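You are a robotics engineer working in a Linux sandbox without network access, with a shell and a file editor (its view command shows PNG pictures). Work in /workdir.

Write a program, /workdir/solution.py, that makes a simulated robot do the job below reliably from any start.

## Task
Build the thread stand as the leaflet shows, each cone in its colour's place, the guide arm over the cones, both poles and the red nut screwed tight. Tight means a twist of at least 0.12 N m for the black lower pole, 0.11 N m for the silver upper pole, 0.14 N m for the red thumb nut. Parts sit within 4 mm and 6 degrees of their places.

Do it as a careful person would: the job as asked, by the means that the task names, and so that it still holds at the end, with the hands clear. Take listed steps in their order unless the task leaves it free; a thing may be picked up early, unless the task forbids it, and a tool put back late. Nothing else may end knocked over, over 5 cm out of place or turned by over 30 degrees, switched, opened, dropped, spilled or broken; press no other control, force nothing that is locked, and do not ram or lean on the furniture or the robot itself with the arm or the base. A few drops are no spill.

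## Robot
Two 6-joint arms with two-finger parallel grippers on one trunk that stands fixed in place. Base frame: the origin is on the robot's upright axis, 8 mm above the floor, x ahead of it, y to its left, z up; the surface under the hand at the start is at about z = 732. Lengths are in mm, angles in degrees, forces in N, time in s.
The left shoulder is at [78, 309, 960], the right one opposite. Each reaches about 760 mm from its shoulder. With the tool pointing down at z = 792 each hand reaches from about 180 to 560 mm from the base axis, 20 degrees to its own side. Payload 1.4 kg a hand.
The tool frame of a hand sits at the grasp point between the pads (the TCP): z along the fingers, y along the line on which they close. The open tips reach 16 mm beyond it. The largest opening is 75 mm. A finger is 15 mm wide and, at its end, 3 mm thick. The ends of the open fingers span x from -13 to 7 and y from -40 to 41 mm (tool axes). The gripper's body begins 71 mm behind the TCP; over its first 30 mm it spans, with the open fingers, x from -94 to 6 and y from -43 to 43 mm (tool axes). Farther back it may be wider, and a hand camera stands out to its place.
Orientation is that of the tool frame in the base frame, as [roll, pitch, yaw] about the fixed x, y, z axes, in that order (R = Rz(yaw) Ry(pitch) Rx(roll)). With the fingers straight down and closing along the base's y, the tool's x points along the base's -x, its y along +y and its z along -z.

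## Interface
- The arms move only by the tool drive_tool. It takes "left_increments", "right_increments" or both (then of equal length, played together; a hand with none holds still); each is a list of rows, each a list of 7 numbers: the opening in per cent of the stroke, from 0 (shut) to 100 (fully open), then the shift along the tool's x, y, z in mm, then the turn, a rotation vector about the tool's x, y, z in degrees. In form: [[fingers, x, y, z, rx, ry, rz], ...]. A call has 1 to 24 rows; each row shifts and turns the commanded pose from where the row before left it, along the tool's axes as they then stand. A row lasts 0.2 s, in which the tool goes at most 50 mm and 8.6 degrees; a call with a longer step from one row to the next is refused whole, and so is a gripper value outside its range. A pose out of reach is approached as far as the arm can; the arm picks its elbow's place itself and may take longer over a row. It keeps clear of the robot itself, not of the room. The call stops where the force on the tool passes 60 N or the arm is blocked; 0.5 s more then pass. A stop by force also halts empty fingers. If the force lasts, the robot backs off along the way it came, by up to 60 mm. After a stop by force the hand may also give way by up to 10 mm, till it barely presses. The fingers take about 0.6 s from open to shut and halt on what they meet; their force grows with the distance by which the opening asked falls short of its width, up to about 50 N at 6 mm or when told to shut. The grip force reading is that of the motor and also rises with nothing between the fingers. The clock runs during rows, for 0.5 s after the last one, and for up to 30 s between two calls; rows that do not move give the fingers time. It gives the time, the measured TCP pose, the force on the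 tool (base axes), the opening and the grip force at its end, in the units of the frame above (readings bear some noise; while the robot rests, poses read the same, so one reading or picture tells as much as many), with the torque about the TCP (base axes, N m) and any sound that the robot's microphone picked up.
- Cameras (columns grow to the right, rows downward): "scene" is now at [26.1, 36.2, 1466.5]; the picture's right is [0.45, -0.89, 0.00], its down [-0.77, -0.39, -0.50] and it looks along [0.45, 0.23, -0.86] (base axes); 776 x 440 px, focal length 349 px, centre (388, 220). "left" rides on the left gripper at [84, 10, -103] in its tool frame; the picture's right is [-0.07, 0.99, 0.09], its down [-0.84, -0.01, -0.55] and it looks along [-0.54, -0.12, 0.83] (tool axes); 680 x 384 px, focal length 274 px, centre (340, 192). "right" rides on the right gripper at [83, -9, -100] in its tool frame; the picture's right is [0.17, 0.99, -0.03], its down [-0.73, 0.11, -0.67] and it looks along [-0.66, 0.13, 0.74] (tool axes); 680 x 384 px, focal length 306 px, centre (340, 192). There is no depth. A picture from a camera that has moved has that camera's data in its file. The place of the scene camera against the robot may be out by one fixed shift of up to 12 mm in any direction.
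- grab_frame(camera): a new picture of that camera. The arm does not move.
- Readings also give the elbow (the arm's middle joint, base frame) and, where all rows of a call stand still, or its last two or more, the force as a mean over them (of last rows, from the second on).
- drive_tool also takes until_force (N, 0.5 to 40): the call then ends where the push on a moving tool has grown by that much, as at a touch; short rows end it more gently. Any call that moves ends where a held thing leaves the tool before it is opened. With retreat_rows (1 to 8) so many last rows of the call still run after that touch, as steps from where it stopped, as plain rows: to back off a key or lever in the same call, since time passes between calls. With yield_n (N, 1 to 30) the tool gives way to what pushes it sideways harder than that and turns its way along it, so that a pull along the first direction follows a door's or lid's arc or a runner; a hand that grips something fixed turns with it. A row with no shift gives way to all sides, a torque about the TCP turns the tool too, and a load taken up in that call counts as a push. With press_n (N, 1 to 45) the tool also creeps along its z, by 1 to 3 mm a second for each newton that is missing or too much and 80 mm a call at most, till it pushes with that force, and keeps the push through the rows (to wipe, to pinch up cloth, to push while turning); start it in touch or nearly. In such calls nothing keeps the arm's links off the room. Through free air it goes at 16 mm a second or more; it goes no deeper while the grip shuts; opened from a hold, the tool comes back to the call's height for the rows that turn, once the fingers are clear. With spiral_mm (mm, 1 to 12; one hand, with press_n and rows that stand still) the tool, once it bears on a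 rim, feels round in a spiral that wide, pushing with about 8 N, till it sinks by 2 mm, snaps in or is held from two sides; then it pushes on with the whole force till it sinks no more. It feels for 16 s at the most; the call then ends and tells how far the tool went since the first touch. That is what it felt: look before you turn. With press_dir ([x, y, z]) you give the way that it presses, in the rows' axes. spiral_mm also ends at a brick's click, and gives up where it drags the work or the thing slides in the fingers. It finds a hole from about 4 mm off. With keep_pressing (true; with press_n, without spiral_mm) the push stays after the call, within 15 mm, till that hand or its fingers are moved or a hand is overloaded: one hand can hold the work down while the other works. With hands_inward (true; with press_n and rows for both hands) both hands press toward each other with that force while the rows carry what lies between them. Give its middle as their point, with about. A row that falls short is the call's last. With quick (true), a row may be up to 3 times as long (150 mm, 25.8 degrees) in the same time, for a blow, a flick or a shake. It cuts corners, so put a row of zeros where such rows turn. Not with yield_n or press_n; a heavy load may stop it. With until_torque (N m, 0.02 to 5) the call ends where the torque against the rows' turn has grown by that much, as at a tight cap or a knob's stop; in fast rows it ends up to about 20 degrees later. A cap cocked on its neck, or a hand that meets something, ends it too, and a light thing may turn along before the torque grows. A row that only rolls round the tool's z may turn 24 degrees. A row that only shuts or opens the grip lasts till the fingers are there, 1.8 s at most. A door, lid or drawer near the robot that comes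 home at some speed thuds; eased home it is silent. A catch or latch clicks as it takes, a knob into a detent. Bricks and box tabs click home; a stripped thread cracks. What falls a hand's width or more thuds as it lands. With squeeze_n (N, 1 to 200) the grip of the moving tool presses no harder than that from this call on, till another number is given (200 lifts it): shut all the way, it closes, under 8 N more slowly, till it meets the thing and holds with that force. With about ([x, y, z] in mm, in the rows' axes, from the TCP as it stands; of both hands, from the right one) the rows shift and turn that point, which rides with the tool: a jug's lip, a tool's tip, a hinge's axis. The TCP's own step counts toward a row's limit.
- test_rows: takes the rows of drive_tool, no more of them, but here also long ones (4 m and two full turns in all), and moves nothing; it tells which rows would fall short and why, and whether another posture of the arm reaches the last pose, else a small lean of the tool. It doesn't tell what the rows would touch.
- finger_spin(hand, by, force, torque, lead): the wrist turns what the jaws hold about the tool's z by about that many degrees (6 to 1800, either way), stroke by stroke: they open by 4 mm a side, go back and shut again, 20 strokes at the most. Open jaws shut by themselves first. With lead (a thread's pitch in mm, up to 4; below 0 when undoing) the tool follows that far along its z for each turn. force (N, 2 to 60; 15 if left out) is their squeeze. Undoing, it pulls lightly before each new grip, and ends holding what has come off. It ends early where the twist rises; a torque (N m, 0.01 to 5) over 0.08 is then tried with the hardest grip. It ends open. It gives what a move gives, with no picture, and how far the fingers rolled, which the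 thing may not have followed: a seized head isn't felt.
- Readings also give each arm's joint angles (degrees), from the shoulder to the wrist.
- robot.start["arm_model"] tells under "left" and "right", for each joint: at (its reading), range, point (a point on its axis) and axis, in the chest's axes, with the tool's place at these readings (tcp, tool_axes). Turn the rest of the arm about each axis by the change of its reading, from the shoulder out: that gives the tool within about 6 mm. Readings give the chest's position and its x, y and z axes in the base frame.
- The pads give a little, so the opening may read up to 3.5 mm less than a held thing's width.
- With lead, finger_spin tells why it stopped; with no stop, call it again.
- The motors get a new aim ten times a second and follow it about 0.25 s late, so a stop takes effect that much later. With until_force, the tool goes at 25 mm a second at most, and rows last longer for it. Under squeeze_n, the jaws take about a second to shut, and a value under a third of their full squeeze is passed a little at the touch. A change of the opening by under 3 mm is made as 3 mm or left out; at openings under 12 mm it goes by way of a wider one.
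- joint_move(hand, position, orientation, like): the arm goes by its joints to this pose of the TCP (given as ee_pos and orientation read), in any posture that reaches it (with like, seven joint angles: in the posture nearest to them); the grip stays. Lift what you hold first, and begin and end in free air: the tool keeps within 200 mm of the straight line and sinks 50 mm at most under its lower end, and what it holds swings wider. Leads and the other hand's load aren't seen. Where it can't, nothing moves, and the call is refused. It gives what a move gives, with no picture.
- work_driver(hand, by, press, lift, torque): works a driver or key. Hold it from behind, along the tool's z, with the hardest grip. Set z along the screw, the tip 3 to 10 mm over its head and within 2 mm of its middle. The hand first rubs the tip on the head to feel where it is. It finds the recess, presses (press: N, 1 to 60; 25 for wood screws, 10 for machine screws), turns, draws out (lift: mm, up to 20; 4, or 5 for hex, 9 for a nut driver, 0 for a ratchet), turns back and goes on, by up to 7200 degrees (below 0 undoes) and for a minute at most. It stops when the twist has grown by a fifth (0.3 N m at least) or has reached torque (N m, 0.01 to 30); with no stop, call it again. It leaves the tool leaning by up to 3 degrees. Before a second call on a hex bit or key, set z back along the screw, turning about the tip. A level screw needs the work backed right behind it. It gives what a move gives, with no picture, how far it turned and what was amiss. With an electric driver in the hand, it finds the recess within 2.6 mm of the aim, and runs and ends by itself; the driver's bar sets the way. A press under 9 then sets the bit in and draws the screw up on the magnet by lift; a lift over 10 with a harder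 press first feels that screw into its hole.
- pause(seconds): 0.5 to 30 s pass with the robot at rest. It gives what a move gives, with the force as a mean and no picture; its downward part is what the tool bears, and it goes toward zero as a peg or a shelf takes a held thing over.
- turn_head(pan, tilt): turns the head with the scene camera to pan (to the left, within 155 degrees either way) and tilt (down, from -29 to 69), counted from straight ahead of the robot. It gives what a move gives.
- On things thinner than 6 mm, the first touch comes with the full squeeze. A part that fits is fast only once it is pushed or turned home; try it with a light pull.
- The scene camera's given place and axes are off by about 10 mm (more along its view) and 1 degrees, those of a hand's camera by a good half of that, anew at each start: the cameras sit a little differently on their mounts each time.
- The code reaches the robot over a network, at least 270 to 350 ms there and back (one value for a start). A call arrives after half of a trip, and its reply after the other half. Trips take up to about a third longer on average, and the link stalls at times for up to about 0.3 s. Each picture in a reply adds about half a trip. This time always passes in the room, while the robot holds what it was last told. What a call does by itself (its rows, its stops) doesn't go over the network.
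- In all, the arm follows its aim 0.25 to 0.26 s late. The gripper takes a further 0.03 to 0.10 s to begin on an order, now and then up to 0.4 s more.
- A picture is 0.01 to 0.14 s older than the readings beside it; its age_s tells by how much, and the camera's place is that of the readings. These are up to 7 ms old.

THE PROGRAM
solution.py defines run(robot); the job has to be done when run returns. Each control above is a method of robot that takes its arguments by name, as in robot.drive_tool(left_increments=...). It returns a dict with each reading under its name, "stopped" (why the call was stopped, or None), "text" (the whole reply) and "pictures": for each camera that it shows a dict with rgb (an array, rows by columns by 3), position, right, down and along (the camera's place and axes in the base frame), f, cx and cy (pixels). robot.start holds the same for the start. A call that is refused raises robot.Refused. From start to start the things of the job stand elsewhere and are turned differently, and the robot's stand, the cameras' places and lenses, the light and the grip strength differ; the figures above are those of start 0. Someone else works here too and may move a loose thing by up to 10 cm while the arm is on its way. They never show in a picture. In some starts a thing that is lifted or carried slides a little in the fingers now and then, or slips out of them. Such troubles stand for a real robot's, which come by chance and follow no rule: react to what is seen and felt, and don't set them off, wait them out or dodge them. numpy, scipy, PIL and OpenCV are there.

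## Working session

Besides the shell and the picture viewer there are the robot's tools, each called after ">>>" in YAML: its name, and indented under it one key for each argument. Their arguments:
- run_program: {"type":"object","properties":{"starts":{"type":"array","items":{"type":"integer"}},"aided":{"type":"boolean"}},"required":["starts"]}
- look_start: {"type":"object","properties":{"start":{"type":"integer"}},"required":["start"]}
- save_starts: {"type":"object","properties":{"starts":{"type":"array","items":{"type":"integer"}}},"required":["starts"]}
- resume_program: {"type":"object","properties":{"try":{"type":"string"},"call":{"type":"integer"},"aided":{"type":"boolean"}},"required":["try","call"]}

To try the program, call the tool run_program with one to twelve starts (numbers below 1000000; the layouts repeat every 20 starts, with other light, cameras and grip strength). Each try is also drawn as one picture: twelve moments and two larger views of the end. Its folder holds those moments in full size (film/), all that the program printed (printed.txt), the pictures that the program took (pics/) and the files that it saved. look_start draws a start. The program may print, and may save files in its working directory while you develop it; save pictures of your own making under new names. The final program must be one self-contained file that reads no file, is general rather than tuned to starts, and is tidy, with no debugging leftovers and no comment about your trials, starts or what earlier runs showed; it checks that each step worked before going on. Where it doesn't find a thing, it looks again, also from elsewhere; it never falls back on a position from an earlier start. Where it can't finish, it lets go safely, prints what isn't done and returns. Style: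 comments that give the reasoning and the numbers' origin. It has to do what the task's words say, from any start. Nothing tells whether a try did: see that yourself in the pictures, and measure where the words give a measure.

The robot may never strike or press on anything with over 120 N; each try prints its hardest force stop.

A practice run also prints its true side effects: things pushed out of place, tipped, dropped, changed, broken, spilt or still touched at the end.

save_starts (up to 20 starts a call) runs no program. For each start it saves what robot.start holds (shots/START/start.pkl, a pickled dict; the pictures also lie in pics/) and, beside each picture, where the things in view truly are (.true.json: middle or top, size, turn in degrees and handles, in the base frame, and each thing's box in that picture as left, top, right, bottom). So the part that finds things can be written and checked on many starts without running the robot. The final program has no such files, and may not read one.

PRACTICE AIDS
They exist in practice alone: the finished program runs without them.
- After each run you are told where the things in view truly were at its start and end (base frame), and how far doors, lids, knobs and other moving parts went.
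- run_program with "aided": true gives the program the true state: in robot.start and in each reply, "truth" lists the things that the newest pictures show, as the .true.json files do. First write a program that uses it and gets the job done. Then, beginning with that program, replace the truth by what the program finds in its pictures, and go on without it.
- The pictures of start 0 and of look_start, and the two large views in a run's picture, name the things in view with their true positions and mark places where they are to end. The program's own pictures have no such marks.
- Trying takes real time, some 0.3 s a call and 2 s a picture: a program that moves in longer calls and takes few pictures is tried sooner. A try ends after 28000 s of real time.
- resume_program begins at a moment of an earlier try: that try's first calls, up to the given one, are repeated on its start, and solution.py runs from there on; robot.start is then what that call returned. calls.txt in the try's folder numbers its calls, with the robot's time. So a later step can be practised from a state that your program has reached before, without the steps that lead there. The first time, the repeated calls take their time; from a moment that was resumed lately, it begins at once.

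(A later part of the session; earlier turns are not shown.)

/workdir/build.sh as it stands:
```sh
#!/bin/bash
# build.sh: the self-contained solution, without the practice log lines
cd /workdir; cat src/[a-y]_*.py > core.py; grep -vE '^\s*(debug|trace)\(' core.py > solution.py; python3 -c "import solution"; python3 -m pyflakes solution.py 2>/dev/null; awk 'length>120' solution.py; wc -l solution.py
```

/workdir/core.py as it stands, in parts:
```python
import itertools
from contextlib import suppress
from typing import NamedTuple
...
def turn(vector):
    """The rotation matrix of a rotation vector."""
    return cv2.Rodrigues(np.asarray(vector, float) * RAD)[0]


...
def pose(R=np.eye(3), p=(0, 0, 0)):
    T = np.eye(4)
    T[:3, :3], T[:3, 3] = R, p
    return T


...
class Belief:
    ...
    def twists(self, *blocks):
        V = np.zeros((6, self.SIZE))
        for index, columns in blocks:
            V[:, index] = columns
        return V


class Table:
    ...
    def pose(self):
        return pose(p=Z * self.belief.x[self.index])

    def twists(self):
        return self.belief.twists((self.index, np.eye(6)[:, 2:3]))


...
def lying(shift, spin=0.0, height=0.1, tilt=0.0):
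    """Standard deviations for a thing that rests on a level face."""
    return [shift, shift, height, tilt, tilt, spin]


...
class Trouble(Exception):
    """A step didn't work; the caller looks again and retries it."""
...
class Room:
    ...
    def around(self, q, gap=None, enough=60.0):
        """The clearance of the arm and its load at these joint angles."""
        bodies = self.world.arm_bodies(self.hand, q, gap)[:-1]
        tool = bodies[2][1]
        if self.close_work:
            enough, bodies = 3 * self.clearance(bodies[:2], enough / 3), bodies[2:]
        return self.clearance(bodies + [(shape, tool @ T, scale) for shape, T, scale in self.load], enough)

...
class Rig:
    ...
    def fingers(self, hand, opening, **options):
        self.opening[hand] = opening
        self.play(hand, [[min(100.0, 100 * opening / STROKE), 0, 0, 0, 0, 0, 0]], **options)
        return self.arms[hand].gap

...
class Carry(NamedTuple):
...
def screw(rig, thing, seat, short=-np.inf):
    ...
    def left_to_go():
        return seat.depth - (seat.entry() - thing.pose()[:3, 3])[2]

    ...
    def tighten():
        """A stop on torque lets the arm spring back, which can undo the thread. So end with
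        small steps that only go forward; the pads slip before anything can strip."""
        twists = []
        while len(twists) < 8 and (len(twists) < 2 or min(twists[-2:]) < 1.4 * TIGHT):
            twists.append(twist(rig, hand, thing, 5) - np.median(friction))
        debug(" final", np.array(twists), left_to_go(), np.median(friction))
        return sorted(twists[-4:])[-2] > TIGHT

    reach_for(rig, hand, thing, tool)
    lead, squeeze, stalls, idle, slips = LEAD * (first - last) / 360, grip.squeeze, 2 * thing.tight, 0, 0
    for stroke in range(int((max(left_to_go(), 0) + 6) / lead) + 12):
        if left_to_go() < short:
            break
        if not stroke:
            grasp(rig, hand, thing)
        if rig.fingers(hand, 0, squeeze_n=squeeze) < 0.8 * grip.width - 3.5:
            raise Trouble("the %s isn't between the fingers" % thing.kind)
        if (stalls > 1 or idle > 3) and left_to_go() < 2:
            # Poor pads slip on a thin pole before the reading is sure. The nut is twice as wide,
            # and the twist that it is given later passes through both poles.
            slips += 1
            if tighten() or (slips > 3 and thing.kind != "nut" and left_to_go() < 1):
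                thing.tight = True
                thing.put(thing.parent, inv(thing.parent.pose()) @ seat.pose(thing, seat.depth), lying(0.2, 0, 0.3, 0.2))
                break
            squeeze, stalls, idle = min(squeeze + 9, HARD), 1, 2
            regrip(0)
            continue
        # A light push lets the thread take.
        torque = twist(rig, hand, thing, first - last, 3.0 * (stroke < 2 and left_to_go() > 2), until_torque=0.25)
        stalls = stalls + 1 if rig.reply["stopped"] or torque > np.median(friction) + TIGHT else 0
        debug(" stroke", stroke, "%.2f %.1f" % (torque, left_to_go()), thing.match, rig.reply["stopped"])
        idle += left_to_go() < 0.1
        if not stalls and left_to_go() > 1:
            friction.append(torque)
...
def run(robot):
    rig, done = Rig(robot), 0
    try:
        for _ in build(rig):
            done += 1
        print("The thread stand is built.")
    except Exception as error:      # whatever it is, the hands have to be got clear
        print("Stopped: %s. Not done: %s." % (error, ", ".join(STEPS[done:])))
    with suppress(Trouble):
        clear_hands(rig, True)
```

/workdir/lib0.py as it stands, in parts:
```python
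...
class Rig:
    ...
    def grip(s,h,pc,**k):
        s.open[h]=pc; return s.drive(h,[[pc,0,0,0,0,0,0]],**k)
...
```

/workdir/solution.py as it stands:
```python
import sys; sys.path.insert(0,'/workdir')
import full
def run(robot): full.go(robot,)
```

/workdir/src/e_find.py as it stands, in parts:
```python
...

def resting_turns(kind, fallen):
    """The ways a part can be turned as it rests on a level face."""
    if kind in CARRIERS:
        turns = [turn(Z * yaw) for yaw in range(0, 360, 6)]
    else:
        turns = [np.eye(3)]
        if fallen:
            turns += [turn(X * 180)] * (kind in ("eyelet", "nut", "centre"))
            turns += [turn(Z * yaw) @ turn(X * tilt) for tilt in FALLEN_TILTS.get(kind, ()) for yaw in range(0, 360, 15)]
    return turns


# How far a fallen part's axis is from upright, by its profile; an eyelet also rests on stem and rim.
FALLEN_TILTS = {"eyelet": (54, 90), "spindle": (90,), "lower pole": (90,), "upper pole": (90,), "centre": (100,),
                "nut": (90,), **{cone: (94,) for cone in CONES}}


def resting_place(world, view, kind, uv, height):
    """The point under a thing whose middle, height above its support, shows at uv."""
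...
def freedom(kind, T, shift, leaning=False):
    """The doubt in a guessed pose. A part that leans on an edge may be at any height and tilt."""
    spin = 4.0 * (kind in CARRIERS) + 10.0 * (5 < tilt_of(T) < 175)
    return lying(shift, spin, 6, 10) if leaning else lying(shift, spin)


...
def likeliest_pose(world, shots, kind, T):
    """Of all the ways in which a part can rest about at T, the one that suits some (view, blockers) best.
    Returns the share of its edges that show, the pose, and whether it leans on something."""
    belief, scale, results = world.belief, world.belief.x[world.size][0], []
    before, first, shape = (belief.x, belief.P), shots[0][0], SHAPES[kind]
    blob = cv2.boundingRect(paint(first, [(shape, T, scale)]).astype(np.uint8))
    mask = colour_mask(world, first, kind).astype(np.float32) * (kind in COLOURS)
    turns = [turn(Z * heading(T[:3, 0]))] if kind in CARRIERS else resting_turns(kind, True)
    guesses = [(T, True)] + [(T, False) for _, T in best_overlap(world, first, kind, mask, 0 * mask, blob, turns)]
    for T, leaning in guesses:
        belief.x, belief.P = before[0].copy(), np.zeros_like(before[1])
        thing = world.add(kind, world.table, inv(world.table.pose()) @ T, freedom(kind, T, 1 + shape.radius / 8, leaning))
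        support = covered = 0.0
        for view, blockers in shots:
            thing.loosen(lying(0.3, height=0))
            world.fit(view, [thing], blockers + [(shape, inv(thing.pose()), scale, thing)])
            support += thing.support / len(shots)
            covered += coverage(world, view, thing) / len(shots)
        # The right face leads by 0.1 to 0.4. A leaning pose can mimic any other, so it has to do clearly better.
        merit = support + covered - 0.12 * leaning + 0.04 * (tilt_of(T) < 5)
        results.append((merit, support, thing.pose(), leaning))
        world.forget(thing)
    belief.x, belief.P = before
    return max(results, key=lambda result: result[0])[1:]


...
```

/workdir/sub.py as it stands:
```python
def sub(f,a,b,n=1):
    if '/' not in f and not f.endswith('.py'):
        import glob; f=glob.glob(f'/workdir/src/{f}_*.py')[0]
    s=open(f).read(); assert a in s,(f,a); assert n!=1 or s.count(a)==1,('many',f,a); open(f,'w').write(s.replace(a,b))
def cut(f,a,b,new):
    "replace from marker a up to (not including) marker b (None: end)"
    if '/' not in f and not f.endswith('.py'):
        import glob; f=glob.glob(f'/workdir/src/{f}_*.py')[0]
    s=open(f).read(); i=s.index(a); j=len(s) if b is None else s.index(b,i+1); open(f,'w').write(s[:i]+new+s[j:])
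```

```bash
cd /workdir && sed -n 1,75p src/h_plan.py && cat src/f_motion.py
```

```text
# ----------------------------------------------------------------------------
# Choosing grips. The stand is too far and too high for fingers that point straight
# down, so they lean forward. They always close level, across the part's axis.
# ----------------------------------------------------------------------------
class Grip:
    """How a kind of part is held. places: where on its axis the pads may take it, and how far
    behind their tips (low parts get the very tips); lift: what frees it from where it stands."""

    def __init__(self, places, width, squeeze, lift=30.0):
        self.places, self.width, self.squeeze, self.lift = places, width, squeeze, lift
        self.gap = min(STROKE, width + 18)


HARD = 200      # as a squeeze: no limit, which gives about 50 N
GRIPS = {
    "lower pole": Grip([(95, 11), (65, 11)], 16.5, HARD), "upper pole": Grip([(70, 11), (45, 11)], 15.0, HARD),
    "spindle": Grip([(60, 11), (85, 11)], 7.4, HARD, lift=55), "dish": Grip([(9, 0)], 20.2, 40),
    "centre": Grip([(12, 0), (20, 0), (20, 7)], 35.0, 30), "guide arm": Grip([(9.5, 0)], 20.6, 50),
    "nut": Grip([(8, 0), (13, 3.5)], 28.5, 26), "eyelet": Grip([(9.5, 0), (12.5, 3.5)], 13.8, 25),
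    "foot": Grip([(FOOT_TOP + 5.5, 0)], 23.0, HARD, lift=0), **{cone: Grip([(76, 9)], 46.0, 25) for cone in CONES},
}
YAWS = np.array(sorted(range(-100, 101, 10), key=abs))      # from the arm's own direction
PITCHES = sorted({*range(-180, 180, 6), 45, 51, 56})    # finer where the arm reaches farthest
BEST_PITCH = 36     # leaves the wrist mid-range over the stand and the camera a good view


def tool_at(point, yaw, pitch, bite, floor=0.0):
    """The tool pose that has a point between the pads, bite behind the tips, which stay off the floor.
    At the very tips it is the lower corner of a leaning pad that holds."""
    R = tool_turn(yaw, pitch)
    T = pose(R, point - R @ (0 if bite else pitch / 12, 0, 15 - bite))
    return shifted(T, Z * max(0.0, floor + 1.5 - apply(T, TIP_CORNERS)[:, 2].min()))


class Hold(NamedTuple):
    """A hand's place on a part; pitch counts from the part's axis, side from the guide arm's bar."""
    hand: str
    height: float
    bite: float
    pitch: float
    side: float = None

    def tool(self, thing, T, yaw, lean=0.0):
        """The tool pose with the part at T, its axis leaning by lean toward the hand's heading yaw."""
        floor = (thing.shape.cloud @ T[2, :3]).min() * thing.scale() + T[2, 3]
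        point = apply(T, (thing.axis + Z * self.height) * thing.scale())
        return tool_at(point, yaw, wrap(self.pitch - lean), self.bite, floor)


class Seat:
    """Where a part goes: its axis meets the point `at` of the thing `on`, and from there it sinks
    by depth, the last mm of that (thread) by being screwed."""

    def __init__(self, kind, on, at, depth, thread=0.0):
        self.kind, self.on, self.at = kind, on, at
        self.depth, self.free = depth * on.scale(), (depth - thread) * on.scale()
        self.friction = [0.08]      # N m that the arm reads while the part turns freely

    def entry(self):
        return self.on.point(self.at)

    def pose(self, thing, sunk):
        """The pose of the part when it has sunk so far; it heads as the foot does."""
        R = self.on.root().pose()[:3, :3]
        return pose(R, self.entry() - Z * sunk - R @ thing.axis * thing.scale())


def backed_off(T):
    """Where the hand waits before it takes a part and after it has let go."""
    return shifted(T, Z * 12 - 45 * T[:3, 2])


def access_cost(room, T, gap, lift, limit=np.inf):


# ----------------------------------------------------------------------------
# Moving without touching anything.
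# ----------------------------------------------------------------------------
class Trouble(Exception):
    """A step didn't work; the caller looks again and retries it."""


class NoWay(Trouble):
    """An arm has no free way to a pose; nothing has moved."""


class Room:
    """All that one arm has to keep clear of, as points, frozen at this moment."""

    def __init__(self, world, hand, without=(), close_work=False, reserved=()):
        """For close work the other arm is taken to be out of the way, and the fingers, which then move
        slowly and under the camera, need a third of the clearance. reserved: more bodies to avoid."""
        self.world, self.hand, self.arm, self.close_work = world, hand, world.arms[hand], close_work
        things = [t for t in world.things if t not in without and t.root().parent is not self.arm]
        # A thing that is missed may still be where it was, until it is found again.
        missed = [body for kind, body in world.missed.items() if len(world.all(kind)) < KIT[kind] and not close_work]
        bodies = [*bodies_of(things), *missed, *reserved, *world.robot_bodies([] if close_work else [OTHER[hand]])]
        self.points = np.vstack([apply(T, shape.cloud * scale) for shape, T, scale in bodies])
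        self.squares, self.floor = (self.points ** 2).sum(1), world.table_z() + world.unseen_height
        held = world.held(hand)
        self.load = [] if held is None or held in without else [(held.shape, held.relative(), held.scale())]

    def clearance(self, bodies, enough=60.0):
        """The least distance of some bodies from the room, or enough if it is more."""
        for shape, T, scale in bodies:
            middle = apply(T, shape.middle * scale)
            enough = min(enough, (shape.cloud @ T[2, :3]).min() * scale + T[2, 3] - self.floor)
            reach = shape.radius * scale + max(enough, 0)
            P = self.points[self.squares - self.points @ (2 * middle) < reach ** 2 - middle @ middle]
            P = apply(inv(T), P) / scale
            P = P[((P > shape.low - max(enough, 0)) & (P < shape.high + max(enough, 0))).all(1)]
            if len(P):
                enough = min(enough, shape.distance(P).min() * scale)
        return enough

    def around(self, q, gap=None, enough=60.0):
        """The clearance of the arm and its load at these joint angles."""
        bodies = self.world.arm_bodies(self.hand, q, gap)[:-1]
        tool = bodies[2][1]
        if self.close_work:
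            enough, bodies = 3 * self.clearance(bodies[:2], enough / 3), bodies[2:]
        return self.clearance(bodies + [(shape, tool @ T, scale) for shape, T, scale in self.load], enough)

    def along(self, poses, gap=None, enough=60.0):
        """The least clearance on straight lines through some tool poses; -99 if out of reach."""
        for A, B in zip(poses, poses[1:]):
            for share in np.linspace(0, 1, int(max(apart(A, B)) / 12) + 2):
                q = self.arm.solve(between(A, B, share))
                if joint_room(q) < 0:
                    return -99.0
                enough = self.around(q, gap, enough)
                if enough < 0:
                    return enough
        return enough

    def route(self, start, goal, margin):
        """Joint angles to pass on the way, found by growing a tree from both ends, or None.
        The margin that is asked grows from what there is at the ends."""
        ends = [(self.arm.pose(q)[:3, 3], min(0.7 * c, c - 1.5)) for q in (start, goal) for c in [self.around(q)]]
        random, trees = np.random.default_rng(0), [[[start]], [[goal]]]

        def spare(q):
            at = self.arm.pose(q)[:3, 3]
            return self.around(q) - min(margin, *(least + 0.007 * margin * norm(at - end) for end, least in ends))

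        def passable(a, b):
            length, done = np.abs(b - a) @ LEVERS, 0.0
            while done < length:
                more = spare(a + (b - a) * done / length)
                if more < 0:
                    return False
                done += more + 10
            return True

        def anywhere(wild):
            """Between the ends, with the shoulder leaning back, which lifts the hand and draws it in."""
            via = start + (goal - start) * np.clip(random.uniform(-0.3, 1.3), 0, 1)
            return via + wild * random.uniform(0.2, 1) * random.normal([0, -25, 0, 0, 0, 0], [20, 15, 20, 20, 15, 15])

        def onward(tree):
            """A short way on from a branch, mostly upward; that gets out of narrow places."""
            T = self.arm.pose(tree[random.integers(len(tree))][-1])
            return self.arm.solve(shifted(turned(T, Z * random.normal(0, 15), T[:3, 3]), random.normal(Z * 45, 40)))

        path = [start, goal] if passable(start, goal) else None
        for attempt in range(400):
            if path:
                break
            via = onward(trees[attempt % 2]) if attempt > 30 and attempt % 3 else anywhere(min(1, 0.3 + attempt / 60))
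            if joint_room(via) < 0 or spare(via) < 0:
                continue
            links = []
            for tree in trees:
                near = sorted(tree, key=lambda branch: np.abs(branch[-1] - via) @ LEVERS)[:3]
                link = next((branch for branch in near if passable(branch[-1], via)), None)
                if link:
                    tree.append(link + [via])
                    links.append(link)
            if len(links) == 2:
                path = links[0] + [via] + links[1][::-1]
        for i in range(len(path or ()) - 2, 0, -1):
            if passable(path[i - 1], path[i + 1]):
                del path[i]
        return path


LEVERS = np.array([700, 700, 500, 270, 200, 120]) * RAD     # mm that a degree of each joint moves the hand at most
SIGHT = unit([-0.35, 0, 0.94])      # in tool axes: where a hand's camera sees past the fingers
PARKED = {hand: pose(tool_turn(60 * side, 20), (200, 560 * side, 1030)) for hand, side in zip(HANDS, (1, -1))}


class Rig:
    """The robot's controls, with every reply and picture passed on to the world."""

    def __init__(self, robot):
        self.robot, self.reply, self.world = robot, robot.start, World(robot.start)
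        self.arms = self.world.arms
        self.opening = {hand: arm.gap for hand, arm in self.arms.items()}       # as last asked, in mm
        self.aims, self.holds = {}, {}

    def call(self, control, **arguments):
        try:
            self.reply = getattr(self.robot, control)(**arguments)
        except self.robot.Refused as refusal:
            raise Trouble("%s was refused: %s" % (control, refusal))
        for hand, arm in self.arms.items():
            arm.moved_to(read_pose(self.reply, hand))
            arm.gap = self.reply[hand + "_finger_gap"]
        return self.reply["stopped"]

    def picture(self, camera):
        return self.world.view(camera, self.robot.grab_frame(camera=camera)["pictures"][camera])

    def look(self, camera):
        view = self.picture(camera)
        view.found = keep_up(self.world, view)
        if view.found:
            find_missing(self.world, view)
        return view

    def rows(self, hand, angles):
        """The rows that lead through a series of joint readings."""
        poses, opening = [link_frames(hand, q)[6] for q in angles], min(100.0, 100 * self.opening[hand] / STROKE)
        steps = [inv(A) @ B for A, B in zip(poses, poses[1:])]
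        return np.round([[opening, *step[:3, 3], *turn_of(step[:3, :3])] for step in steps], 3).tolist()

    def play(self, hand, rows, **options):
        for first in range(0, len(rows), 24):
            if self.call("drive_tool", **{hand + "_increments": rows[first:first + 24]}, **options):
                break
        return self.reply["stopped"]

    def go(self, hand, T):
        """Take the tool to a pose by a free way. A narrow one is taken at half the speed, so as not to cut corners."""
        arm = self.arms[hand]
        goal = arm.solve(T)
        if joint_room(goal) < -2:
            raise NoWay("out of the %s arm's reach" % hand)
        room = Room(self.world, hand)
        for pace in (1.0, 0.5):
            path = room.route(arm.q, goal, 22 * pace)
            if path:
                break
        else:
            raise NoWay("no free way for the %s arm" % hand)
        angles = [self.aims.pop(hand, arm.q), arm.q]
        for a, b in zip(path, path[1:]):
            fine = [link_frames(hand, q)[6] for q in np.linspace(a, b, 9)]
            steps = 8 / pace * max(np.max(np.divide(apart(A, B), (40, 8))) for A, B in zip(fine, fine[1:]))
            angles += list(np.linspace(a, b, int(steps) + 2)[1:])
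        if self.play(hand, self.rows(hand, angles)):
            raise Trouble("the %s arm was stopped: %s" % (hand, self.reply["stopped"]))

    def line(self, hand, *goals, step=12.0, touching=False, **options):
        """Take the tool straight through some poses, step mm in a row. Returns why it was stopped, if it was.
        The soft arm presses with about 1.3 N for each mm that its aim lies beyond what it touches, so with
        touching that aim is remembered, and the next move begins by taking it back."""
        arm = self.arms[hand]
        angles = [self.aims.get(hand, arm.solve(arm.pose()))]
        for A, B in zip((arm.pose(angles[0]), *goals), goals):
            count = int(np.max(np.divide(apart(A, B), (step, min(1.5 * step, 7.5))))) + 1
            angles += [arm.solve(between(A, B, share)) for share in np.linspace(0, 1, count + 1)[1:]]
        if min(map(joint_room, angles[1:])) < min(-3, joint_room(arm.q) - 1):
            raise Trouble("out of the %s arm's reach" % hand)
        if self.aims.pop(hand, None) is not None or touching:
            arm.strain()
        if not self.play(hand, self.rows(hand, angles), **options) and touching:
            self.aims[hand] = angles[-1]
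        return self.reply["stopped"]

    def relax(self, hand):
        """Stop pressing, or the hand would spring forward as it lets go."""
        if hand in self.aims:
            self.line(hand, self.arms[hand].pose())

    def settle(self, hand, T, within=0.7, height=1.2):
        """Friction leaves the tool about a millimetre off its command, and a joint that breaks
        free overshoots, so add a part of what is missing until it is close, sideways and in height."""
        for _ in range(8):
            now = self.arms[hand].pose()
            if norm((T[:3, 3] - now[:3, 3]) / (within, within, height)) < 1 and apart(now, T)[1] < 1:
                break
            self.line(hand, between(now, T, 0.7))

    def fingers(self, hand, opening, **options):
        self.opening[hand] = opening
        self.play(hand, [[min(100.0, 100 * opening / STROKE), 0, 0, 0, 0, 0, 0]], **options)
        return self.arms[hand].gap

    def park(self, hand):
        if apart(self.arms[hand].pose(), PARKED[hand])[0] > 60:
            self.go(hand, PARKED[hand])

    def viewpoint(self, hand, point, yaw, pitch, distance):
        """The tool pose from which the hand's camera has a point well in its picture."""
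        R = tool_turn(yaw, pitch)
        return pose(R, point - R @ (self.world.cameras[hand].relative()[:3, 3] + distance * SIGHT))
```

```bash
cd /workdir && grep -n "tight" src/[a-hj]_*.py && cat > p.py <<'E'
from sub import *
sub('i','''        small steps that only go forward; the pads slip before anything can strip."""''',
'''        small steps that only go forward; the pads slip before anything can strip. Returns the twist reached."""''')
sub('i','''        return sorted(twists[-4:])[-2] > TIGHT
''','''        return sorted(twists[-4:])[-2]
''')
sub('i','''    lead, squeeze, stalls, idle, slips = LEAD * (first - last) / 360, grip.squeeze, 2 * thing.tight, 0, 0
''','''    lead, stalls, idle, slips = LEAD * (first - last) / 360, 2 * (thing.twist is not None), 0, 0
''')
sub('i','''        if rig.fingers(hand, 0, squeeze_n=squeeze) < 0.8 * grip.width - 3.5:
            raise Trouble("the %s isn't between the fingers" % thing.kind)
        if (stalls > 1 or idle > 3) and left_to_go() < 2:
            # Poor pads slip on a thin pole before the reading is sure. The nut is twice as wide,
            # and the twist that it is given later passes through both poles.
            slips += 1
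            if tighten() or (slips > 3 and thing.kind != "nut" and left_to_go() < 1):
                thing.tight = True
                thing.put(thing.parent, inv(thing.parent.pose()) @ seat.pose(thing, seat.depth), lying(0.2, 0, 0.3, 0.2))
                break
            squeeze, stalls, idle = min(squeeze + 9, HARD), 1, 2
''','''        down = (stalls > 1 or idle > 3) and left_to_go() < 2
        squeeze = min(grip.squeeze + 9 * (slips + down), HARD)
        if rig.fingers(hand, 0, squeeze_n=squeeze) < 0.8 * grip.width - 3.5:
            raise Trouble("the %s isn't between the fingers" % thing.kind)
        if down:
            # Poor pads slip on a thin pole before the reading is sure. The nut is twice as wide,
            # and the twist that it is given later passes through both poles.
            reached, slips = tighten(), slips + 1
            enough = TIGHT * (1.4 if squeeze < 50 else 1)
            if reached > enough or (slips > 3 and thing.kind != "nut" and left_to_go() < 1):
                thing.twist, local = reached, inv(thing.parent.pose()) @ seat.pose(thing, seat.depth)
                thing.put(thing.parent, local, lying(0.2, 0, 0.3, 0.2))
                break
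            stalls, idle = 1, 2
''')
sub('e','''            turns += [turn(Z * yaw) @ turn(X * tilt) for tilt in FALLEN_TILTS.get(kind, ()) for yaw in range(0, 360, 15)]
''','''            turns += [turn(Z * yaw) @ turn(X * tilt)
                      for tilt in FALLEN_TILTS.get(kind, ()) for yaw in range(0, 360, 15)]
''')
sub('e','''        thing = world.add(kind, world.table, inv(world.table.pose()) @ T, freedom(kind, T, 1 + shape.radius / 8, leaning))
''','''        spread = freedom(kind, T, 1 + shape.radius / 8, leaning)
        thing = world.add(kind, world.table, inv(world.table.pose()) @ T, spread)
''')
s=open('src/e_find.py').read()
blk='''# How far a fallen part's axis is from upright, by its profile; an eyelet also rests on stem and rim.
FALLEN_TILTS = {"eyelet": (54, 90), "spindle": (90,), "lower pole": (90,), "upper pole": (90,), "centre": (100,),
                "nut": (90,), **{cone: (94,) for cone in CONES}}


'''
assert blk in s
s=s.replace(blk,'').replace('def resting_turns(',blk+'def resting_turns(')
open('src/e_find.py','w').write(s)
sub('a','import itertools\n','''"""Builds the three-cone thread stand as its leaflet shows.

The arms' readings are some millimetres and degrees off, and the parts fit with less play than that.
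So one estimate holds the errors of both arms and all cameras together with the poses of the parts,
and every picture improves it by fitting the parts' outlines to the edges that it shows. Each part is
carried by a free way, lined up under two cameras, felt into its seat and looked at there. A step that
fails is repeated after a new look around.
"""
import itertools
''')
E
python3 p.py; grep -n "tight" src/[a-hj]_*.py
```

```text
src/c_kin.py:262:        self.tight = False
src/c_kin.py:262:        self.tight = False
```

```bash
cd /workdir && sed -n 245,275p src/c_kin.py && cat > p.py <<'E'
from sub import *
sub('c','''        self.tight = False
''','''        self.twist = None           # N m to which it has been screwed tight
''')
sub('j','''        print("The thread stand is built.")
''','''        twists = ["%s %.2f N m" % (t.kind, t.twist) for t in rig.world.things if t.twist is not None]
        print("The thread stand is built. Tightened to: %s." % ", ".join(twists))
''')
E
python3 p.py; sed -n 255,266p src/c_kin.py; ./build.sh; grep -n "debug\|trace" solution.py
```

```text
    def twists(self):
        return self.none


class Thing(Frame):
    """A part of the kit: on the table, on another part or in a hand."""

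    def __init__(self, kind, size, parent, local, spread):
        super().__init__(parent, local, spread)
        self.kind, self.shape, self.size = kind, SHAPES[kind], size
        self.axis = np.array([*{"guide arm": GUIDE_HUB, "foot": FOOT_STUD}.get(kind, (0, 0)), 0.0])     # where it mates
        self.shown = 0.0        # share of its edges that the last picture should have shown
        self.match = None       # share of those that it did show; None if out of sight
        self.support = 0.0      # the same with its faint edges counted in
        self.steady = False     # a hand's camera has seen it since it last moved
        self.examined = False   # and the face that it rests on has been checked
        self.built = False
        self.tight = False

    def scale(self):
        return self.belief.x[self.size][0]

    def relative(self):
        T = super().relative()
        if isinstance(self.parent, Thing):
            T[:3, 3] *= self.scale()
        return T

    def root(self):
        return self.parent.root() if isinstance(self.parent, Thing) else self

        self.axis = np.array([*{"guide arm": GUIDE_HUB, "foot": FOOT_STUD}.get(kind, (0, 0)), 0.0])     # where it mates
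        self.shown = 0.0        # share of its edges that the last picture should have shown
        self.match = None       # share of those that it did show; None if out of sight
        self.support = 0.0      # the same with its faint edges counted in
        self.steady = False     # a hand's camera has seen it since it last moved
        self.examined = False   # and the face that it rests on has been checked
        self.built = False
        self.twist = None           # N m to which it has been screwed tight

    def scale(self):
        return self.belief.x[self.size][0]

2640 solution.py
```

```bash
cd /workdir && sed -i 's/self.twist = None           # N m/self.twist = None       # N m/' src/c_kin.py && ./build.sh && mkdir -p old28 && cp -r src solution.py old28/
```

```text
2640 solution.py
```

>>> run_program:
  starts: [301,302,303,304,305,306,308,310,311,312]

```text
start 301: the program ran to its end; ended at 2285 s after 1303 calls; force stops 0; side effects: none; picture: runs/028_start301/film.png
truly, at the start (base frame, mm): steel spindle middle [485.0, -87.0, 792.0], turned -9.0 degrees; black cone dish middle [287.0, 704.0, 741.0], turned -115.0 degrees; white cone centre middle [353.0, 371.0, 747.0], turned 149.0 degrees; teal thread cone middle [276.0, 382.0, 784.0], turned -53.0 degrees; steel spindle middle [505.0, -130.0, 792.0], turned 1.0 degrees; black cone dish middle [494.0, 706.0, 741.0], turned 12.0 degrees; white cone centre middle [666.0, 202.0, 747.0], turned -164.0 degrees; cream thread cone middle [464.0, 428.0, 784.0], turned 108.0 degrees; steel spindle middle [524.0, -173.0, 792.0], turned 74.0 degrees; black cone dish middle [469.0, 583.0, 741.0], turned -77.0 degrees; white cone centre middle [268.0, 522.0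, 747.0], turned 1.0 degrees; orange thread cone middle [324.0, 460.0, 784.0], turned 92.0 degrees; green guide arm middle [329.0, 194.0, 742.0], turned 90.0 degrees; pink thread eyelet middle [591.0, 38.0, 739.0], turned -14.0 degrees; pink thread eyelet middle [369.0, 13.0, 739.0], turned -57.0 degrees; pink thread eyelet middle [316.0, -72.0, 739.0], turned -15.0 degrees
truly, at the end (base frame, mm): black cone dish middle [585.0, 282.0, 760.0], turned -178.0 degrees; teal thread cone middle [585.0, 284.0, 807.0], turned -126.0 degrees; black cone dish middle [496.0, 142.0, 760.0], turned -50.0 degrees; cream thread cone middle [540.0, 214.0, 807.0], turned 77.0 degrees; black cone dish middle [539.0, 212.0, 760.0], turned -88.0 degrees; orange thread cone middle [497.0, 142.0, 807.0], turned 0.0 degrees; green guide arm middle [570.0, 193.0, 987.0], turned -123.0 degrees; pink thread eyelet middle [494.0, 144.0, 984.0], turned 24.0 degrees; pink thread eyelet middle [585.0, 282.0, 984.0], turned -10.0 degrees; pink thread eyelet middle [540.0, 213.0, 984.0], turned 33.0 degrees; black lower pole middle [600.0, 173.0, 825.0], turned 5.0 degrees; silver upper pole middle [600.0, 173.0, 942.0], turned -69.0 degrees; red thumb nut middle [600.0, 173.0, 1004.0], turned 45.0 degrees
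Trying again: the orange cone slipped out of the fingers
The thread stand is built. Tightened to: lower pole 0.35 N m, nut 0.49 N m, upper pole 0.37 N m.

start 302: the program ran to its end; ended at 2260 s after 1222 calls; force stops 0; side effects: none; picture: runs/028_start302/film.png
truly, at the start (base frame, mm): steel spindle middle [458.0, -99.0, 795.0], turned 79.0 degrees; black cone dish middle [296.0, 652.0, 744.0], turned -101.0 degrees; white cone centre middle [328.0, 338.0, 750.0], turned 179.0 degrees; teal thread cone middle [536.0, 478.0, 788.0], turned -7.0 degrees; steel spindle middle [487.0, -137.0, 795.0], turned -138.0 degrees; black cone dish middle [372.0, 577.0, 744.0], turned -140.0 degrees; white cone centre middle [287.0, 458.0, 750.0], turned -166.0 degrees; cream thread cone middle [444.0, 474.0, 788.0], turned -55.0 degrees; steel spindle middle [515.0, -175.0, 795.0], turned 152.0 degrees; black cone dish middle [570.0, 625.0, 744.0], turned -147.0 degrees; white cone centre middle [437.0, 362.0, 750.0], turned 143.0 degrees; orange thread cone middle [358.0, 433.0, 788.0], turned 54.0 degrees; green guide arm middle [330.0, 166.0, 745.0], turned 66.0 degrees; pink thread eyelet middle [483.0, 9.0, 743.0], turned 62.0 degrees; pink thread eyelet middle [297.0, -67.0, 743.0], turned -42.0 degrees; pink thread eyelet middle [321.0, 245.0, 743.0], turned -85.0 degrees
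truly, at the end (base frame, mm): black cone dish middle [465.0, 100.0, 763.0], turned -174.0 degrees; teal thread cone middle [471.0, 265.0, 811.0], turned -29.0 degrees; black cone dish middle [467.0, 182.0, 763.0], turned -172.0 degrees; cream thread cone middle [468.0, 182.0, 811.0], turned -87.0 degrees; black cone dish middle [469.0, 265.0, 763.0], turned -168.0 degrees; orange thread cone middle [465.0, 99.0, 811.0], turned 13.0 degrees; green guide arm middle [503.0, 182.0, 992.0], turned -92.0 degrees; pink thread eyelet middle [464.0, 100.0, 989.0], turned 119.0 degrees; pink thread eyelet middle [470.0, 266.0, 989.0], turned -24.0 degrees; pink thread eyelet middle [467.0, 183.0, 989.0], turned -77.0 degrees; black lower pole middle [540.0, 180.0, 829.0], turned -180.0 degrees; silver upper pole middle [539.0, 180.0, 947.0], turned -68.0 degrees; red thumb nut middle [539.0, 180.0, 1009.0], turned 16.0 degrees
The thread stand is built. Tightened to: lower pole 0.29 N m, nut 0.41 N m, upper pole 0.38 N m.

start 303: the program ran to its end; ended at 2155 s after 1155 calls; force stops 0; side effects: none; picture: runs/028_start303/film.png
truly, at the start (base frame, mm): steel spindle middle [514.0, -127.0, 807.0], turned -1.0 degrees; black cone dish middle [262.0, 609.0, 756.0], turned 55.0 degrees; white cone centre middle [393.0, 525.0, 762.0], turned -81.0 degrees; teal thread cone middle [321.0, 345.0, 799.0], turned 104.0 degrees; steel spindle middle [493.0, -170.0, 807.0], turned 146.0 degrees; black cone dish middle [377.0, 673.0, 756.0], turned -75.0 degrees; white cone centre middle [457.0, 595.0, 762.0], turned -127.0 degrees; cream thread cone middle [317.0, 442.0, 799.0], turned -126.0 degrees; steel spindle middle [471.0, -212.0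, 807.0], turned -95.0 degrees; black cone dish middle [547.0, 384.0, 756.0], turned -16.0 degrees; white cone centre middle [428.0, 411.0, 762.0], turned 104.0 degrees; orange thread cone middle [595.0, 536.0, 799.0], turned 153.0 degrees; green guide arm middle [338.0, 164.0, 757.0], turned 99.0 degrees; pink thread eyelet middle [451.0, 40.0, 754.0], turned 27.0 degrees; pink thread eyelet middle [488.0, -14.0, 754.0], turned -170.0 degrees; pink thread eyelet middle [396.0, 7.0, 754.0], turned 136.0 degrees
truly, at the end (base frame, mm): black cone dish middle [626.0, 109.0, 775.0], turned -3.0 degrees; teal thread cone middle [496.0, 214.0, 822.0], turned 87.0 degrees; black cone dish middle [561.0, 161.0, 775.0], turned -104.0 degrees; cream thread cone middle [561.0, 161.0, 822.0], turned 166.0 degrees; black cone dish middle [497.0, 214.0, 775.0], turned -55.0 degrees; orange thread cone middle [627.0, 109.0, 822.0], turned 114.0 degrees; green guide arm middle [585.0, 189.0, 1004.0], turned -38.0 degrees; pink thread eyelet middle [562.0, 161.0, 1001.0], turned 48.0 degrees; pink thread eyelet middle [497.0, 212.0, 1001.0], turned -169.0 degrees; pink thread eyelet middle [628.0, 109.0, 1001.0], turned 148.0 degrees; black lower pole middle [607.0, 218.0, 841.0], turned -91.0 degrees; silver upper pole middle [607.0, 218.0, 959.0], turned 83.0 degrees; red thumb nut middle [607.0, 218.0, 1021.0], turned -155.0 degrees; brass rivet cap middle [296.0, 793.0, 756.0], turned -77.0 degrees; brass rivet cap middle [340.0, 803.0, 756.0], turned -77.0 degrees; brass rivet cap middle [287.0, 832.0, 756.0], turned -77.0 degrees
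Trying again: the centre is no longer where it was
The thread stand is built. Tightened to: lower pole 0.48 N m, nut 0.42 N m, upper pole 0.37 N m.

start 304: the program ran to its end; ended at 2231 s after 1206 calls; force stops 0; side effects: none; picture: runs/028_start304/film.png
truly, at the start (base frame, mm): steel spindle middle [399.0, -240.0, 807.0], turned -29.0 degrees; black cone dish middle [308.0, 540.0, 756.0], turned -38.0 degrees; white cone centre middle [299.0, 299.0, 762.0], turned 81.0 degrees; teal thread cone middle [388.0, 320.0, 799.0], turned 150.0 degrees; steel spindle middle [397.0, -287.0, 807.0], turned -129.0 degrees; black cone dish middle [454.0, 442.0, 756.0], turned -139.0 degrees; white cone centre middle [390.0, 222.0, 762.0], turned -140.0 degrees; orange thread cone middle [290.0, 366.0, 799.0], turned -27.0 degrees; steel spindle middle [396.0, -334.0, 807.0], turned 7.0 degrees; black cone dish middle [606.0, 488.0, 756.0], turned -72.0 degrees; white cone centre middle [568.0, 202.0, 762.0], turned 105.0 degrees; cream thread cone middle [577.0, 273.0, 799.0], turned -62.0 degrees; green guide arm middle [258.0, 56.0, 757.0], turned -95.0 degrees; pink thread eyelet middle [257.0, -145.0, 755.0], turned 89.0 degrees; pink thread eyelet middle [305.0, -54.0, 755.0], turned 59.0 degrees; pink thread eyelet middle [533.0, -137.0, 755.0], turned -175.0 degrees
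truly, at the end (base frame, mm): black cone dish middle [495.0, -52.0, 775.0], turned -64.0 degrees; teal thread cone middle [457.0, 108.0, 822.0], turned 113.0 degrees; black cone dish middle [457.0, 109.0, 775.0], turned -164.0 degrees; orange thread cone middle [476.0, 31.0, 822.0], turned -123.0 degrees; black cone dish middle [476.0, 29.0, 775.0], turned -128.0 degrees; cream thread cone middle [495.0, -50.0, 822.0], turned -99.0 degrees; green guide arm middle [510.0, 37.0, 1001.0], turned -77.0 degrees; pink thread eyelet middle [494.0, -51.0, 998.0], turned 95.0 degrees; pink thread eyelet middle [476.0, 29.0, 998.0], turned 81.0 degrees; pink thread eyelet middle [456.0, 109.0, 998.0], turned -122.0 degrees; black lower pole middle [545.0, 46.0, 840.0], turned 129.0 degrees; silver upper pole middle [545.0, 46.0, 956.0], turned 158.0 degrees; red thumb nut middle [545.0, 46.0, 1018.0], turned 126.0 degrees; brass rivet cap middle [310.0, 666.0, 757.0], turned -98.0 degrees; brass rivet cap middle [352.0, 660.0, 757.0], turned -98.0 degrees; brass rivet cap middle [316.0, 709.0, 757.0], turned -98.0 degrees
The thread stand is built. Tightened to: lower pole 0.43 N m, nut 0.44 N m, upper pole 0.38 N m.

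start 305: the program ran to its end; ended at 2286 s after 1291 calls; force stops 0; side effects: none; picture: runs/028_start305/film.png
truly, at the start (base frame, mm): steel spindle middle [416.0, -225.0, 792.0], turned 64.0 degrees; black cone dish middle [374.0, 553.0, 740.0], turned 104.0 degrees; white cone centre middle [356.0, 151.0, 746.0], turned 78.0 degrees; cream thread cone middle [323.0, 381.0, 785.0], turned -160.0 degrees; steel spindle middle [411.0, -273.0, 792.0], turned 61.0 degrees; black cone dish middle [488.0, 509.0, 740.0], turned 167.0 degrees; white cone centre middle [635.0, 126.0, 746.0], turned -72.0 degrees; orange thread cone middle [527.0, 282.0, 785.0], turned 123.0 degrees; steel spindle middle [405.0, -320.0, 792.0], turned 51.0 degrees; black cone dish middle [641.0, 478.0, 740.0], turned -98.0 degrees; white cone centre middle [556.0, 348.0, 746.0], turned -150.0 degrees; teal thread cone middle [464.0, 348.0, 785.0], turned 148.0 degrees; green guide arm middle [357.0, -47.0, 741.0], turned -94.0 degrees; pink thread eyelet middle [264.0, -130.0, 739.0], turned 150.0 degrees; pink thread eyelet middle [620.0, -199.0, 739.0], turned -26.0 degrees; pink thread eyelet middle [569.0, -232.0, 739.0], turned -65.0 degrees
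truly, at the end (base frame, mm): black cone dish middle [487.0, 30.0, 760.0], turned 40.0 degrees; cream thread cone middle [509.0, 110.0, 808.0], turned 126.0 degrees; black cone dish middle [464.0, -52.0, 760.0], turned 113.0 degrees; orange thread cone middle [486.0, 29.0, 808.0], turned 77.0 degrees; black cone dish middle [509.0, 110.0, 760.0], turned -133.0 degrees; teal thread cone middle [464.0, -52.0, 808.0], turned 90.0 degrees; green guide arm middle [522.0, 19.0, 991.0], turned -106.0 degrees; pink thread eyelet middle [487.0, 29.0, 989.0], turned -166.0 degrees; pink thread eyelet middle [510.0, 110.0, 989.0], turned -42.0 degrees; pink thread eyelet middle [463.0, -52.0, 989.0], turned -44.0 degrees; black lower pole middle [557.0, 9.0, 827.0], turned 123.0 degrees; silver upper pole middle [557.0, 9.0, 946.0], turned -23.0 degrees; red thumb nut middle [557.0, 9.0, 1009.0], turned 125.0 degrees
The thread stand is built. Tightened to: lower pole 0.29 N m, nut 0.35 N m, upper pole 0.30 N m.

start 306: the program ran to its end; ended at 2096 s after 1152 calls; force stops 0; side effects: none; picture: runs/028_start306/film.png
truly, at the start (base frame, mm): steel spindle middle [502.0, -99.0, 794.0], turned 23.0 degrees; black cone dish middle [323.0, 625.0, 744.0], turned -96.0 degrees; white cone centre middle [396.0, 362.0, 749.0], turned 21.0 degrees; teal thread cone middle [612.0, 385.0, 786.0], turned 166.0 degrees; steel spindle middle [486.0, -142.0, 794.0], turned -95.0 degrees; black cone dish middle [467.0, 543.0, 744.0], turned 95.0 degrees; white cone centre middle [634.0, 583.0, 749.0], turned 148.0 degrees; orange thread cone middle [509.0, 392.0, 786.0], turned -104.0 degrees; steel spindle middle [469.0, -186.0, 794.0], turned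 145.0 degrees; black cone dish middle [607.0, 516.0, 744.0], turned 97.0 degrees; white cone centre middle [365.0, 458.0, 749.0], turned -10.0 degrees; cream thread cone middle [283.0, 494.0, 786.0], turned -163.0 degrees; green guide arm middle [309.0, 184.0, 745.0], turned -92.0 degrees; pink thread eyelet middle [317.0, -287.0, 742.0], turned 20.0 degrees; pink thread eyelet middle [344.0, -11.0, 742.0], turned -86.0 degrees; pink thread eyelet middle [391.0, -296.0, 742.0], turned 28.0 degrees
truly, at the end (base frame, mm): black cone dish middle [456.0, 60.0, 762.0], turned -156.0 degrees; teal thread cone middle [480.0, 221.0, 808.0], turned 150.0 degrees; black cone dish middle [467.0, 140.0, 762.0], turned 86.0 degrees; orange thread cone middle [467.0, 139.0, 808.0], turned -132.0 degrees; black cone dish middle [479.0, 221.0, 762.0], turned 68.0 degrees; cream thread cone middle [457.0, 59.0, 808.0], turned 47.0 degrees; green guide arm middle [502.0, 136.0, 985.0], turned -98.0 degrees; pink thread eyelet middle [455.0, 60.0, 983.0], turned 61.0 degrees; pink thread eyelet middle [478.0, 221.0, 983.0], turned -75.0 degrees; pink thread eyelet middle [467.0, 141.0, 983.0], turned 29.0 degrees; black lower pole middle [538.0, 131.0, 827.0], turned -49.0 degrees; silver upper pole middle [537.0, 131.0, 941.0], turned 10.0 degrees; red thumb nut middle [537.0, 131.0, 1002.0], turned 136.0 degrees
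Trying again: the cream cone is no longer where it was
The thread stand is built. Tightened to: lower pole 0.61 N m, nut 0.51 N m, upper pole 0.52 N m.

start 308: the program ran to its end; ended at 2017 s after 1150 calls; force stops 0; side effects: none; picture: runs/028_start308/film.png
truly, at the start (base frame, mm): steel spindle middle [491.0, -155.0, 801.0], turned -53.0 degrees; black cone dish middle [387.0, 592.0, 749.0], turned 113.0 degrees; white cone centre middle [451.0, 470.0, 755.0], turned -3.0 degrees; teal thread cone middle [568.0, 455.0, 793.0], turned 136.0 degrees; steel spindle middle [477.0, -201.0, 801.0], turned -176.0 degrees; black cone dish middle [508.0, 601.0, 749.0], turned -82.0 degrees; white cone centre middle [652.0, 270.0, 755.0], turned -61.0 degrees; cream thread cone middle [342.0, 306.0, 793.0], turned 162.0 degrees; steel spindle middle [463.0, -246.0, 801.0], turned 22.0 degrees; black cone dish middle [636.0, 595.0, 749.0], turned -60.0 degrees; white cone centre middle [637.0, 59.0, 755.0], turned 62.0 degrees; orange thread cone middle [662.0, 384.0, 793.0], turned 20.0 degrees; green guide arm middle [362.0, 162.0, 750.0], turned -95.0 degrees; pink thread eyelet middle [327.0, -244.0, 748.0], turned 72.0 degrees; pink thread eyelet middle [364.0, 119.0, 748.0], turned 176.0 degrees; pink thread eyelet middle [637.0, -78.0, 748.0], turned 64.0 degrees
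truly, at the end (base frame, mm): black cone dish middle [492.0, 106.0, 768.0], turned 52.0 degrees; teal thread cone middle [494.0, 190.0, 816.0], turned 106.0 degrees; black cone dish middle [490.0, 21.0, 768.0], turned -155.0 degrees; cream thread cone middle [492.0, 106.0, 816.0], turned 143.0 degrees; black cone dish middle [494.0, 189.0, 768.0], turned -95.0 degrees; orange thread cone middle [490.0, 22.0, 816.0], turned -20.0 degrees; green guide arm middle [528.0, 105.0, 998.0], turned -92.0 degrees; pink thread eyelet middle [489.0, 22.0, 995.0], turned 110.0 degrees; pink thread eyelet middle [492.0, 106.0, 995.0], turned 154.0 degrees; pink thread eyelet middle [495.0, 190.0, 995.0], turned 119.0 degrees; black lower pole middle [565.0, 104.0, 835.0], turned -83.0 degrees; silver upper pole middle [564.0, 104.0, 953.0], turned 177.0 degrees; red thumb nut middle [564.0, 104.0, 1016.0], turned -9.0 degrees
The thread stand is built. Tightened to: lower pole 0.38 N m, nut 0.40 N m, upper pole 0.59 N m.

start 310: the program ran to its end; ended at 2222 s after 1219 calls; force stops 0; side effects: none; picture: runs/028_start310/film.png
truly, at the start (base frame, mm): steel spindle middle [488.0, -85.0, 805.0], turned -149.0 degrees; black cone dish middle [327.0, 501.0, 755.0], turned 88.0 degrees; white cone centre middle [264.0, 381.0, 760.0], turned 169.0 degrees; orange thread cone middle [412.0, 523.0, 798.0], turned 138.0 degrees; steel spindle middle [482.0, -131.0, 805.0], turned 153.0 degrees; black cone dish middle [415.0, 605.0, 755.0], turned 108.0 degrees; white cone centre middle [284.0, 305.0, 760.0], turned -62.0 degrees; teal thread cone middle [518.0, 484.0, 798.0], turned -149.0 degrees; steel spindle middle [475.0, -177.0, 805.0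], turned -20.0 degrees; black cone dish middle [512.0, 407.0, 755.0], turned -68.0 degrees; white cone centre middle [374.0, 313.0, 760.0], turned 74.0 degrees; cream thread cone middle [341.0, 375.0, 798.0], turned -52.0 degrees; green guide arm middle [337.0, 121.0, 756.0], turned 89.0 degrees; pink thread eyelet middle [527.0, -17.0, 753.0], turned -84.0 degrees; pink thread eyelet middle [360.0, -140.0, 753.0], turned 2.0 degrees; pink thread eyelet middle [618.0, -217.0, 753.0], turned -119.0 degrees
truly, at the end (base frame, mm): black cone dish middle [502.0, 177.0, 773.0], turned 84.0 degrees; orange thread cone middle [466.0, 248.0, 820.0], turned 103.0 degrees; black cone dish middle [538.0, 104.0, 773.0], turned 125.0 degrees; teal thread cone middle [501.0, 177.0, 820.0], turned 177.0 degrees; black cone dish middle [465.0, 250.0, 773.0], turned -54.0 degrees; cream thread cone middle [540.0, 105.0, 820.0], turned -85.0 degrees; green guide arm middle [534.0, 193.0, 998.0], turned -64.0 degrees; pink thread eyelet middle [502.0, 177.0, 996.0], turned -80.0 degrees; pink thread eyelet middle [537.0, 103.0, 996.0], turned -2.0 degrees; pink thread eyelet middle [467.0, 251.0, 996.0], turned -56.0 degrees; black lower pole middle [566.0, 208.0, 838.0], turned 0.0 degrees; silver upper pole middle [566.0, 208.0, 954.0], turned -56.0 degrees; red thumb nut middle [566.0, 208.0, 1015.0], turned 28.0 degrees
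The thread stand is built. Tightened to: lower pole 0.64 N m, nut 0.48 N m, upper pole 0.69 N m.

start 311: the program ran to its end; ended at 2256 s after 1204 calls; force stops 0; side effects: none; picture: runs/028_start311/film.png
truly, at the start (base frame, mm): steel spindle middle [326.0, -199.0, 804.0], turned 152.0 degrees; black cone dish middle [227.0, 566.0, 753.0], turned 25.0 degrees; white cone centre middle [279.0, 111.0, 759.0], turned 117.0 degrees; teal thread cone middle [274.0, 391.0, 796.0], turned 11.0 degrees; steel spindle middle [330.0, -246.0, 804.0], turned -99.0 degrees; black cone dish middle [335.0, 510.0, 753.0], turned -88.0 degrees; white cone centre middle [260.0, 232.0, 759.0], turned 179.0 degrees; cream thread cone middle [289.0, 315.0, 796.0], turned -4.0 degrees; steel spindle middle [335.0, -293.0, 804.0], turned -82.0 degrees; black cone dish middle [521.0, 360.0, 753.0], turned -81.0 degrees; white cone centre middle [534.0, 530.0, 759.0], turned -80.0 degrees; orange thread cone middle [359.0, 347.0, 796.0], turned 69.0 degrees; green guide arm middle [290.0, -33.0, 754.0], turned -80.0 degrees; pink thread eyelet middle [439.0, -240.0, 751.0], turned -117.0 degrees; pink thread eyelet middle [236.0, 9.0, 756.0], turned -161.0 degrees; pink thread eyelet middle [567.0, -61.0, 751.0], turned 44.0 degrees
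truly, at the end (base frame, mm): black cone dish middle [467.0, 95.0, 772.0], turned -16.0 degrees; teal thread cone middle [466.0, 177.0, 819.0], turned -21.0 degrees; black cone dish middle [468.0, 178.0, 772.0], turned -100.0 degrees; cream thread cone middle [466.0, 97.0, 819.0], turned -26.0 degrees; black cone dish middle [465.0, 13.0, 772.0], turned -84.0 degrees; orange thread cone middle [465.0, 14.0, 819.0], turned 29.0 degrees; green guide arm middle [503.0, 95.0, 999.0], turned -93.0 degrees; pink thread eyelet middle [471.0, 179.0, 996.0], turned -32.0 degrees; pink thread eyelet middle [466.0, 97.0, 996.0], turned 154.0 degrees; pink thread eyelet middle [462.0, 15.0, 996.0], turned 62.0 degrees; black lower pole middle [539.0, 94.0, 837.0], turned 162.0 degrees; silver upper pole middle [539.0, 94.0, 954.0], turned 111.0 degrees; red thumb nut middle [539.0, 94.0, 1016.0], turned -57.0 degrees; green rivet tray middle [290.0, 803.0, 749.0], turned -74.0 degrees; red ankle cap middle [340.0, 796.0, 753.0], turned -74.0 degrees; parts rack middle [335.0, -269.0, 767.0], turned -85.0 degrees
The thread stand is built. Tightened to: lower pole 0.29 N m, nut 0.38 N m, upper pole 0.40 N m.

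start 312: the program ran to its end; ended at 2194 s after 1202 calls; force stops 0; side effects: none; picture: runs/028_start312/film.png
truly, at the start (base frame, mm): steel spindle middle [459.0, -92.0, 807.0], turned -145.0 degrees; black cone dish middle [391.0, 454.0, 755.0], turned 149.0 degrees; white cone centre middle [456.0, 615.0, 760.0], turned -30.0 degrees; teal thread cone middle [540.0, 317.0, 800.0], turned 13.0 degrees; steel spindle middle [454.0, -141.0, 807.0], turned -30.0 degrees; black cone dish middle [655.0, 648.0, 755.0], turned -13.0 degrees; white cone centre middle [387.0, 661.0, 760.0], turned -112.0 degrees; cream thread cone middle [365.0, 280.0, 800.0], turned -88.0 degrees; steel spindle middle [450.0, -190.0, 807.0], turned 160.0 degrees; black cone dish middle [634.0, 461.0, 755.0], turned -88.0 degrees; white cone centre middle [636.0, 352.0, 760.0], turned 169.0 degrees; orange thread cone middle [513.0, 498.0, 800.0], turned 30.0 degrees; green guide arm middle [362.0, 143.0, 756.0], turned -81.0 degrees; pink thread eyelet middle [599.0, 49.0, 753.0], turned 89.0 degrees; pink thread eyelet middle [462.0, -295.0, 753.0], turned -40.0 degrees; pink thread eyelet middle [306.0, -233.0, 753.0], turned -104.0 degrees
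truly, at the end (base frame, mm): black cone dish middle [496.0, 217.0, 774.0], turned 103.0 degrees; teal thread cone middle [498.0, 216.0, 823.0], turned 6.0 degrees; black cone dish middle [477.0, 46.0, 774.0], turned -70.0 degrees; cream thread cone middle [487.0, 131.0, 823.0], turned -105.0 degrees; black cone dish middle [486.0, 130.0, 774.0], turned -135.0 degrees; orange thread cone middle [478.0, 44.0, 823.0], turned -16.0 degrees; green guide arm middle [523.0, 127.0, 1010.0], turned -98.0 degrees; pink thread eyelet middle [498.0, 217.0, 1007.0], turned 64.0 degrees; pink thread eyelet middle [486.0, 132.0, 1007.0], turned -17.0 degrees; pink thread eyelet middle [475.0, 48.0, 1007.0], turned -71.0 degrees; black lower pole middle [560.0, 122.0, 842.0], turned -117.0 degrees; silver upper pole middle [560.0, 122.0, 964.0], turned -113.0 degrees; red thumb nut middle [560.0, 122.0, 1028.0], turned -178.0 degrees
The thread stand is built. Tightened to: lower pole 0.48 N m, nut 0.43 N m, upper pole 0.36 N m.
```

```bash
cd /workdir && ls runs/028_start311 runs/028_start311/film && ls runs/028_start311/pics | tail -5 && cat mont.py
```

```text
runs/028_start311:
calls.txt
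film
film.png
pics
printed.txt
solution.py

runs/028_start311/film:
00_0s.png
01_63s.png
02_183s.png
03_359s.png
04_564s.png
05_804s.png
06_1015s.png
07_1411s.png
08_1604s.png
09_1853s.png
10_2040s.png
11_2256s.png
985_left.png
991_left.json
991_left.png
996_left.json
996_left.png
import sys,cv2,numpy as np
# mont.py out cols scale files...
out,cols,sc=sys.argv[1],int(sys.argv[2]),float(sys.argv[3]); ims=[]
for f in sys.argv[4:]:
    crop=None
    if '@' in f: f,c=f.split('@'); crop=[int(v) for v in c.split(',')]
    import glob; f=sorted(glob.glob(f))[0]; im=cv2.imread(f)
    if crop: im=im[crop[1]:crop[3],crop[0]:crop[2]]
    im=cv2.resize(im,None,fx=sc,fy=sc,interpolation=cv2.INTER_CUBIC if sc>1 else cv2.INTER_AREA)
    cv2.putText(im,f.split('/')[-1][:-4],(4,14),0,0.45,(0,255,255),1); ims.append(im)
H=max(i.shape[0] for i in ims);W=max(i.shape[1] for i in ims)
M=np.zeros((H*-(-len(ims)//cols),W*cols,3),np.uint8)
for k,im in enumerate(ims): M[k//cols*H:k//cols*H+im.shape[0],k%cols*W:k%cols*W+im.shape[1]]=im
cv2.imwrite(out,M)
```

View /workdir/runs/028_start311/film.png

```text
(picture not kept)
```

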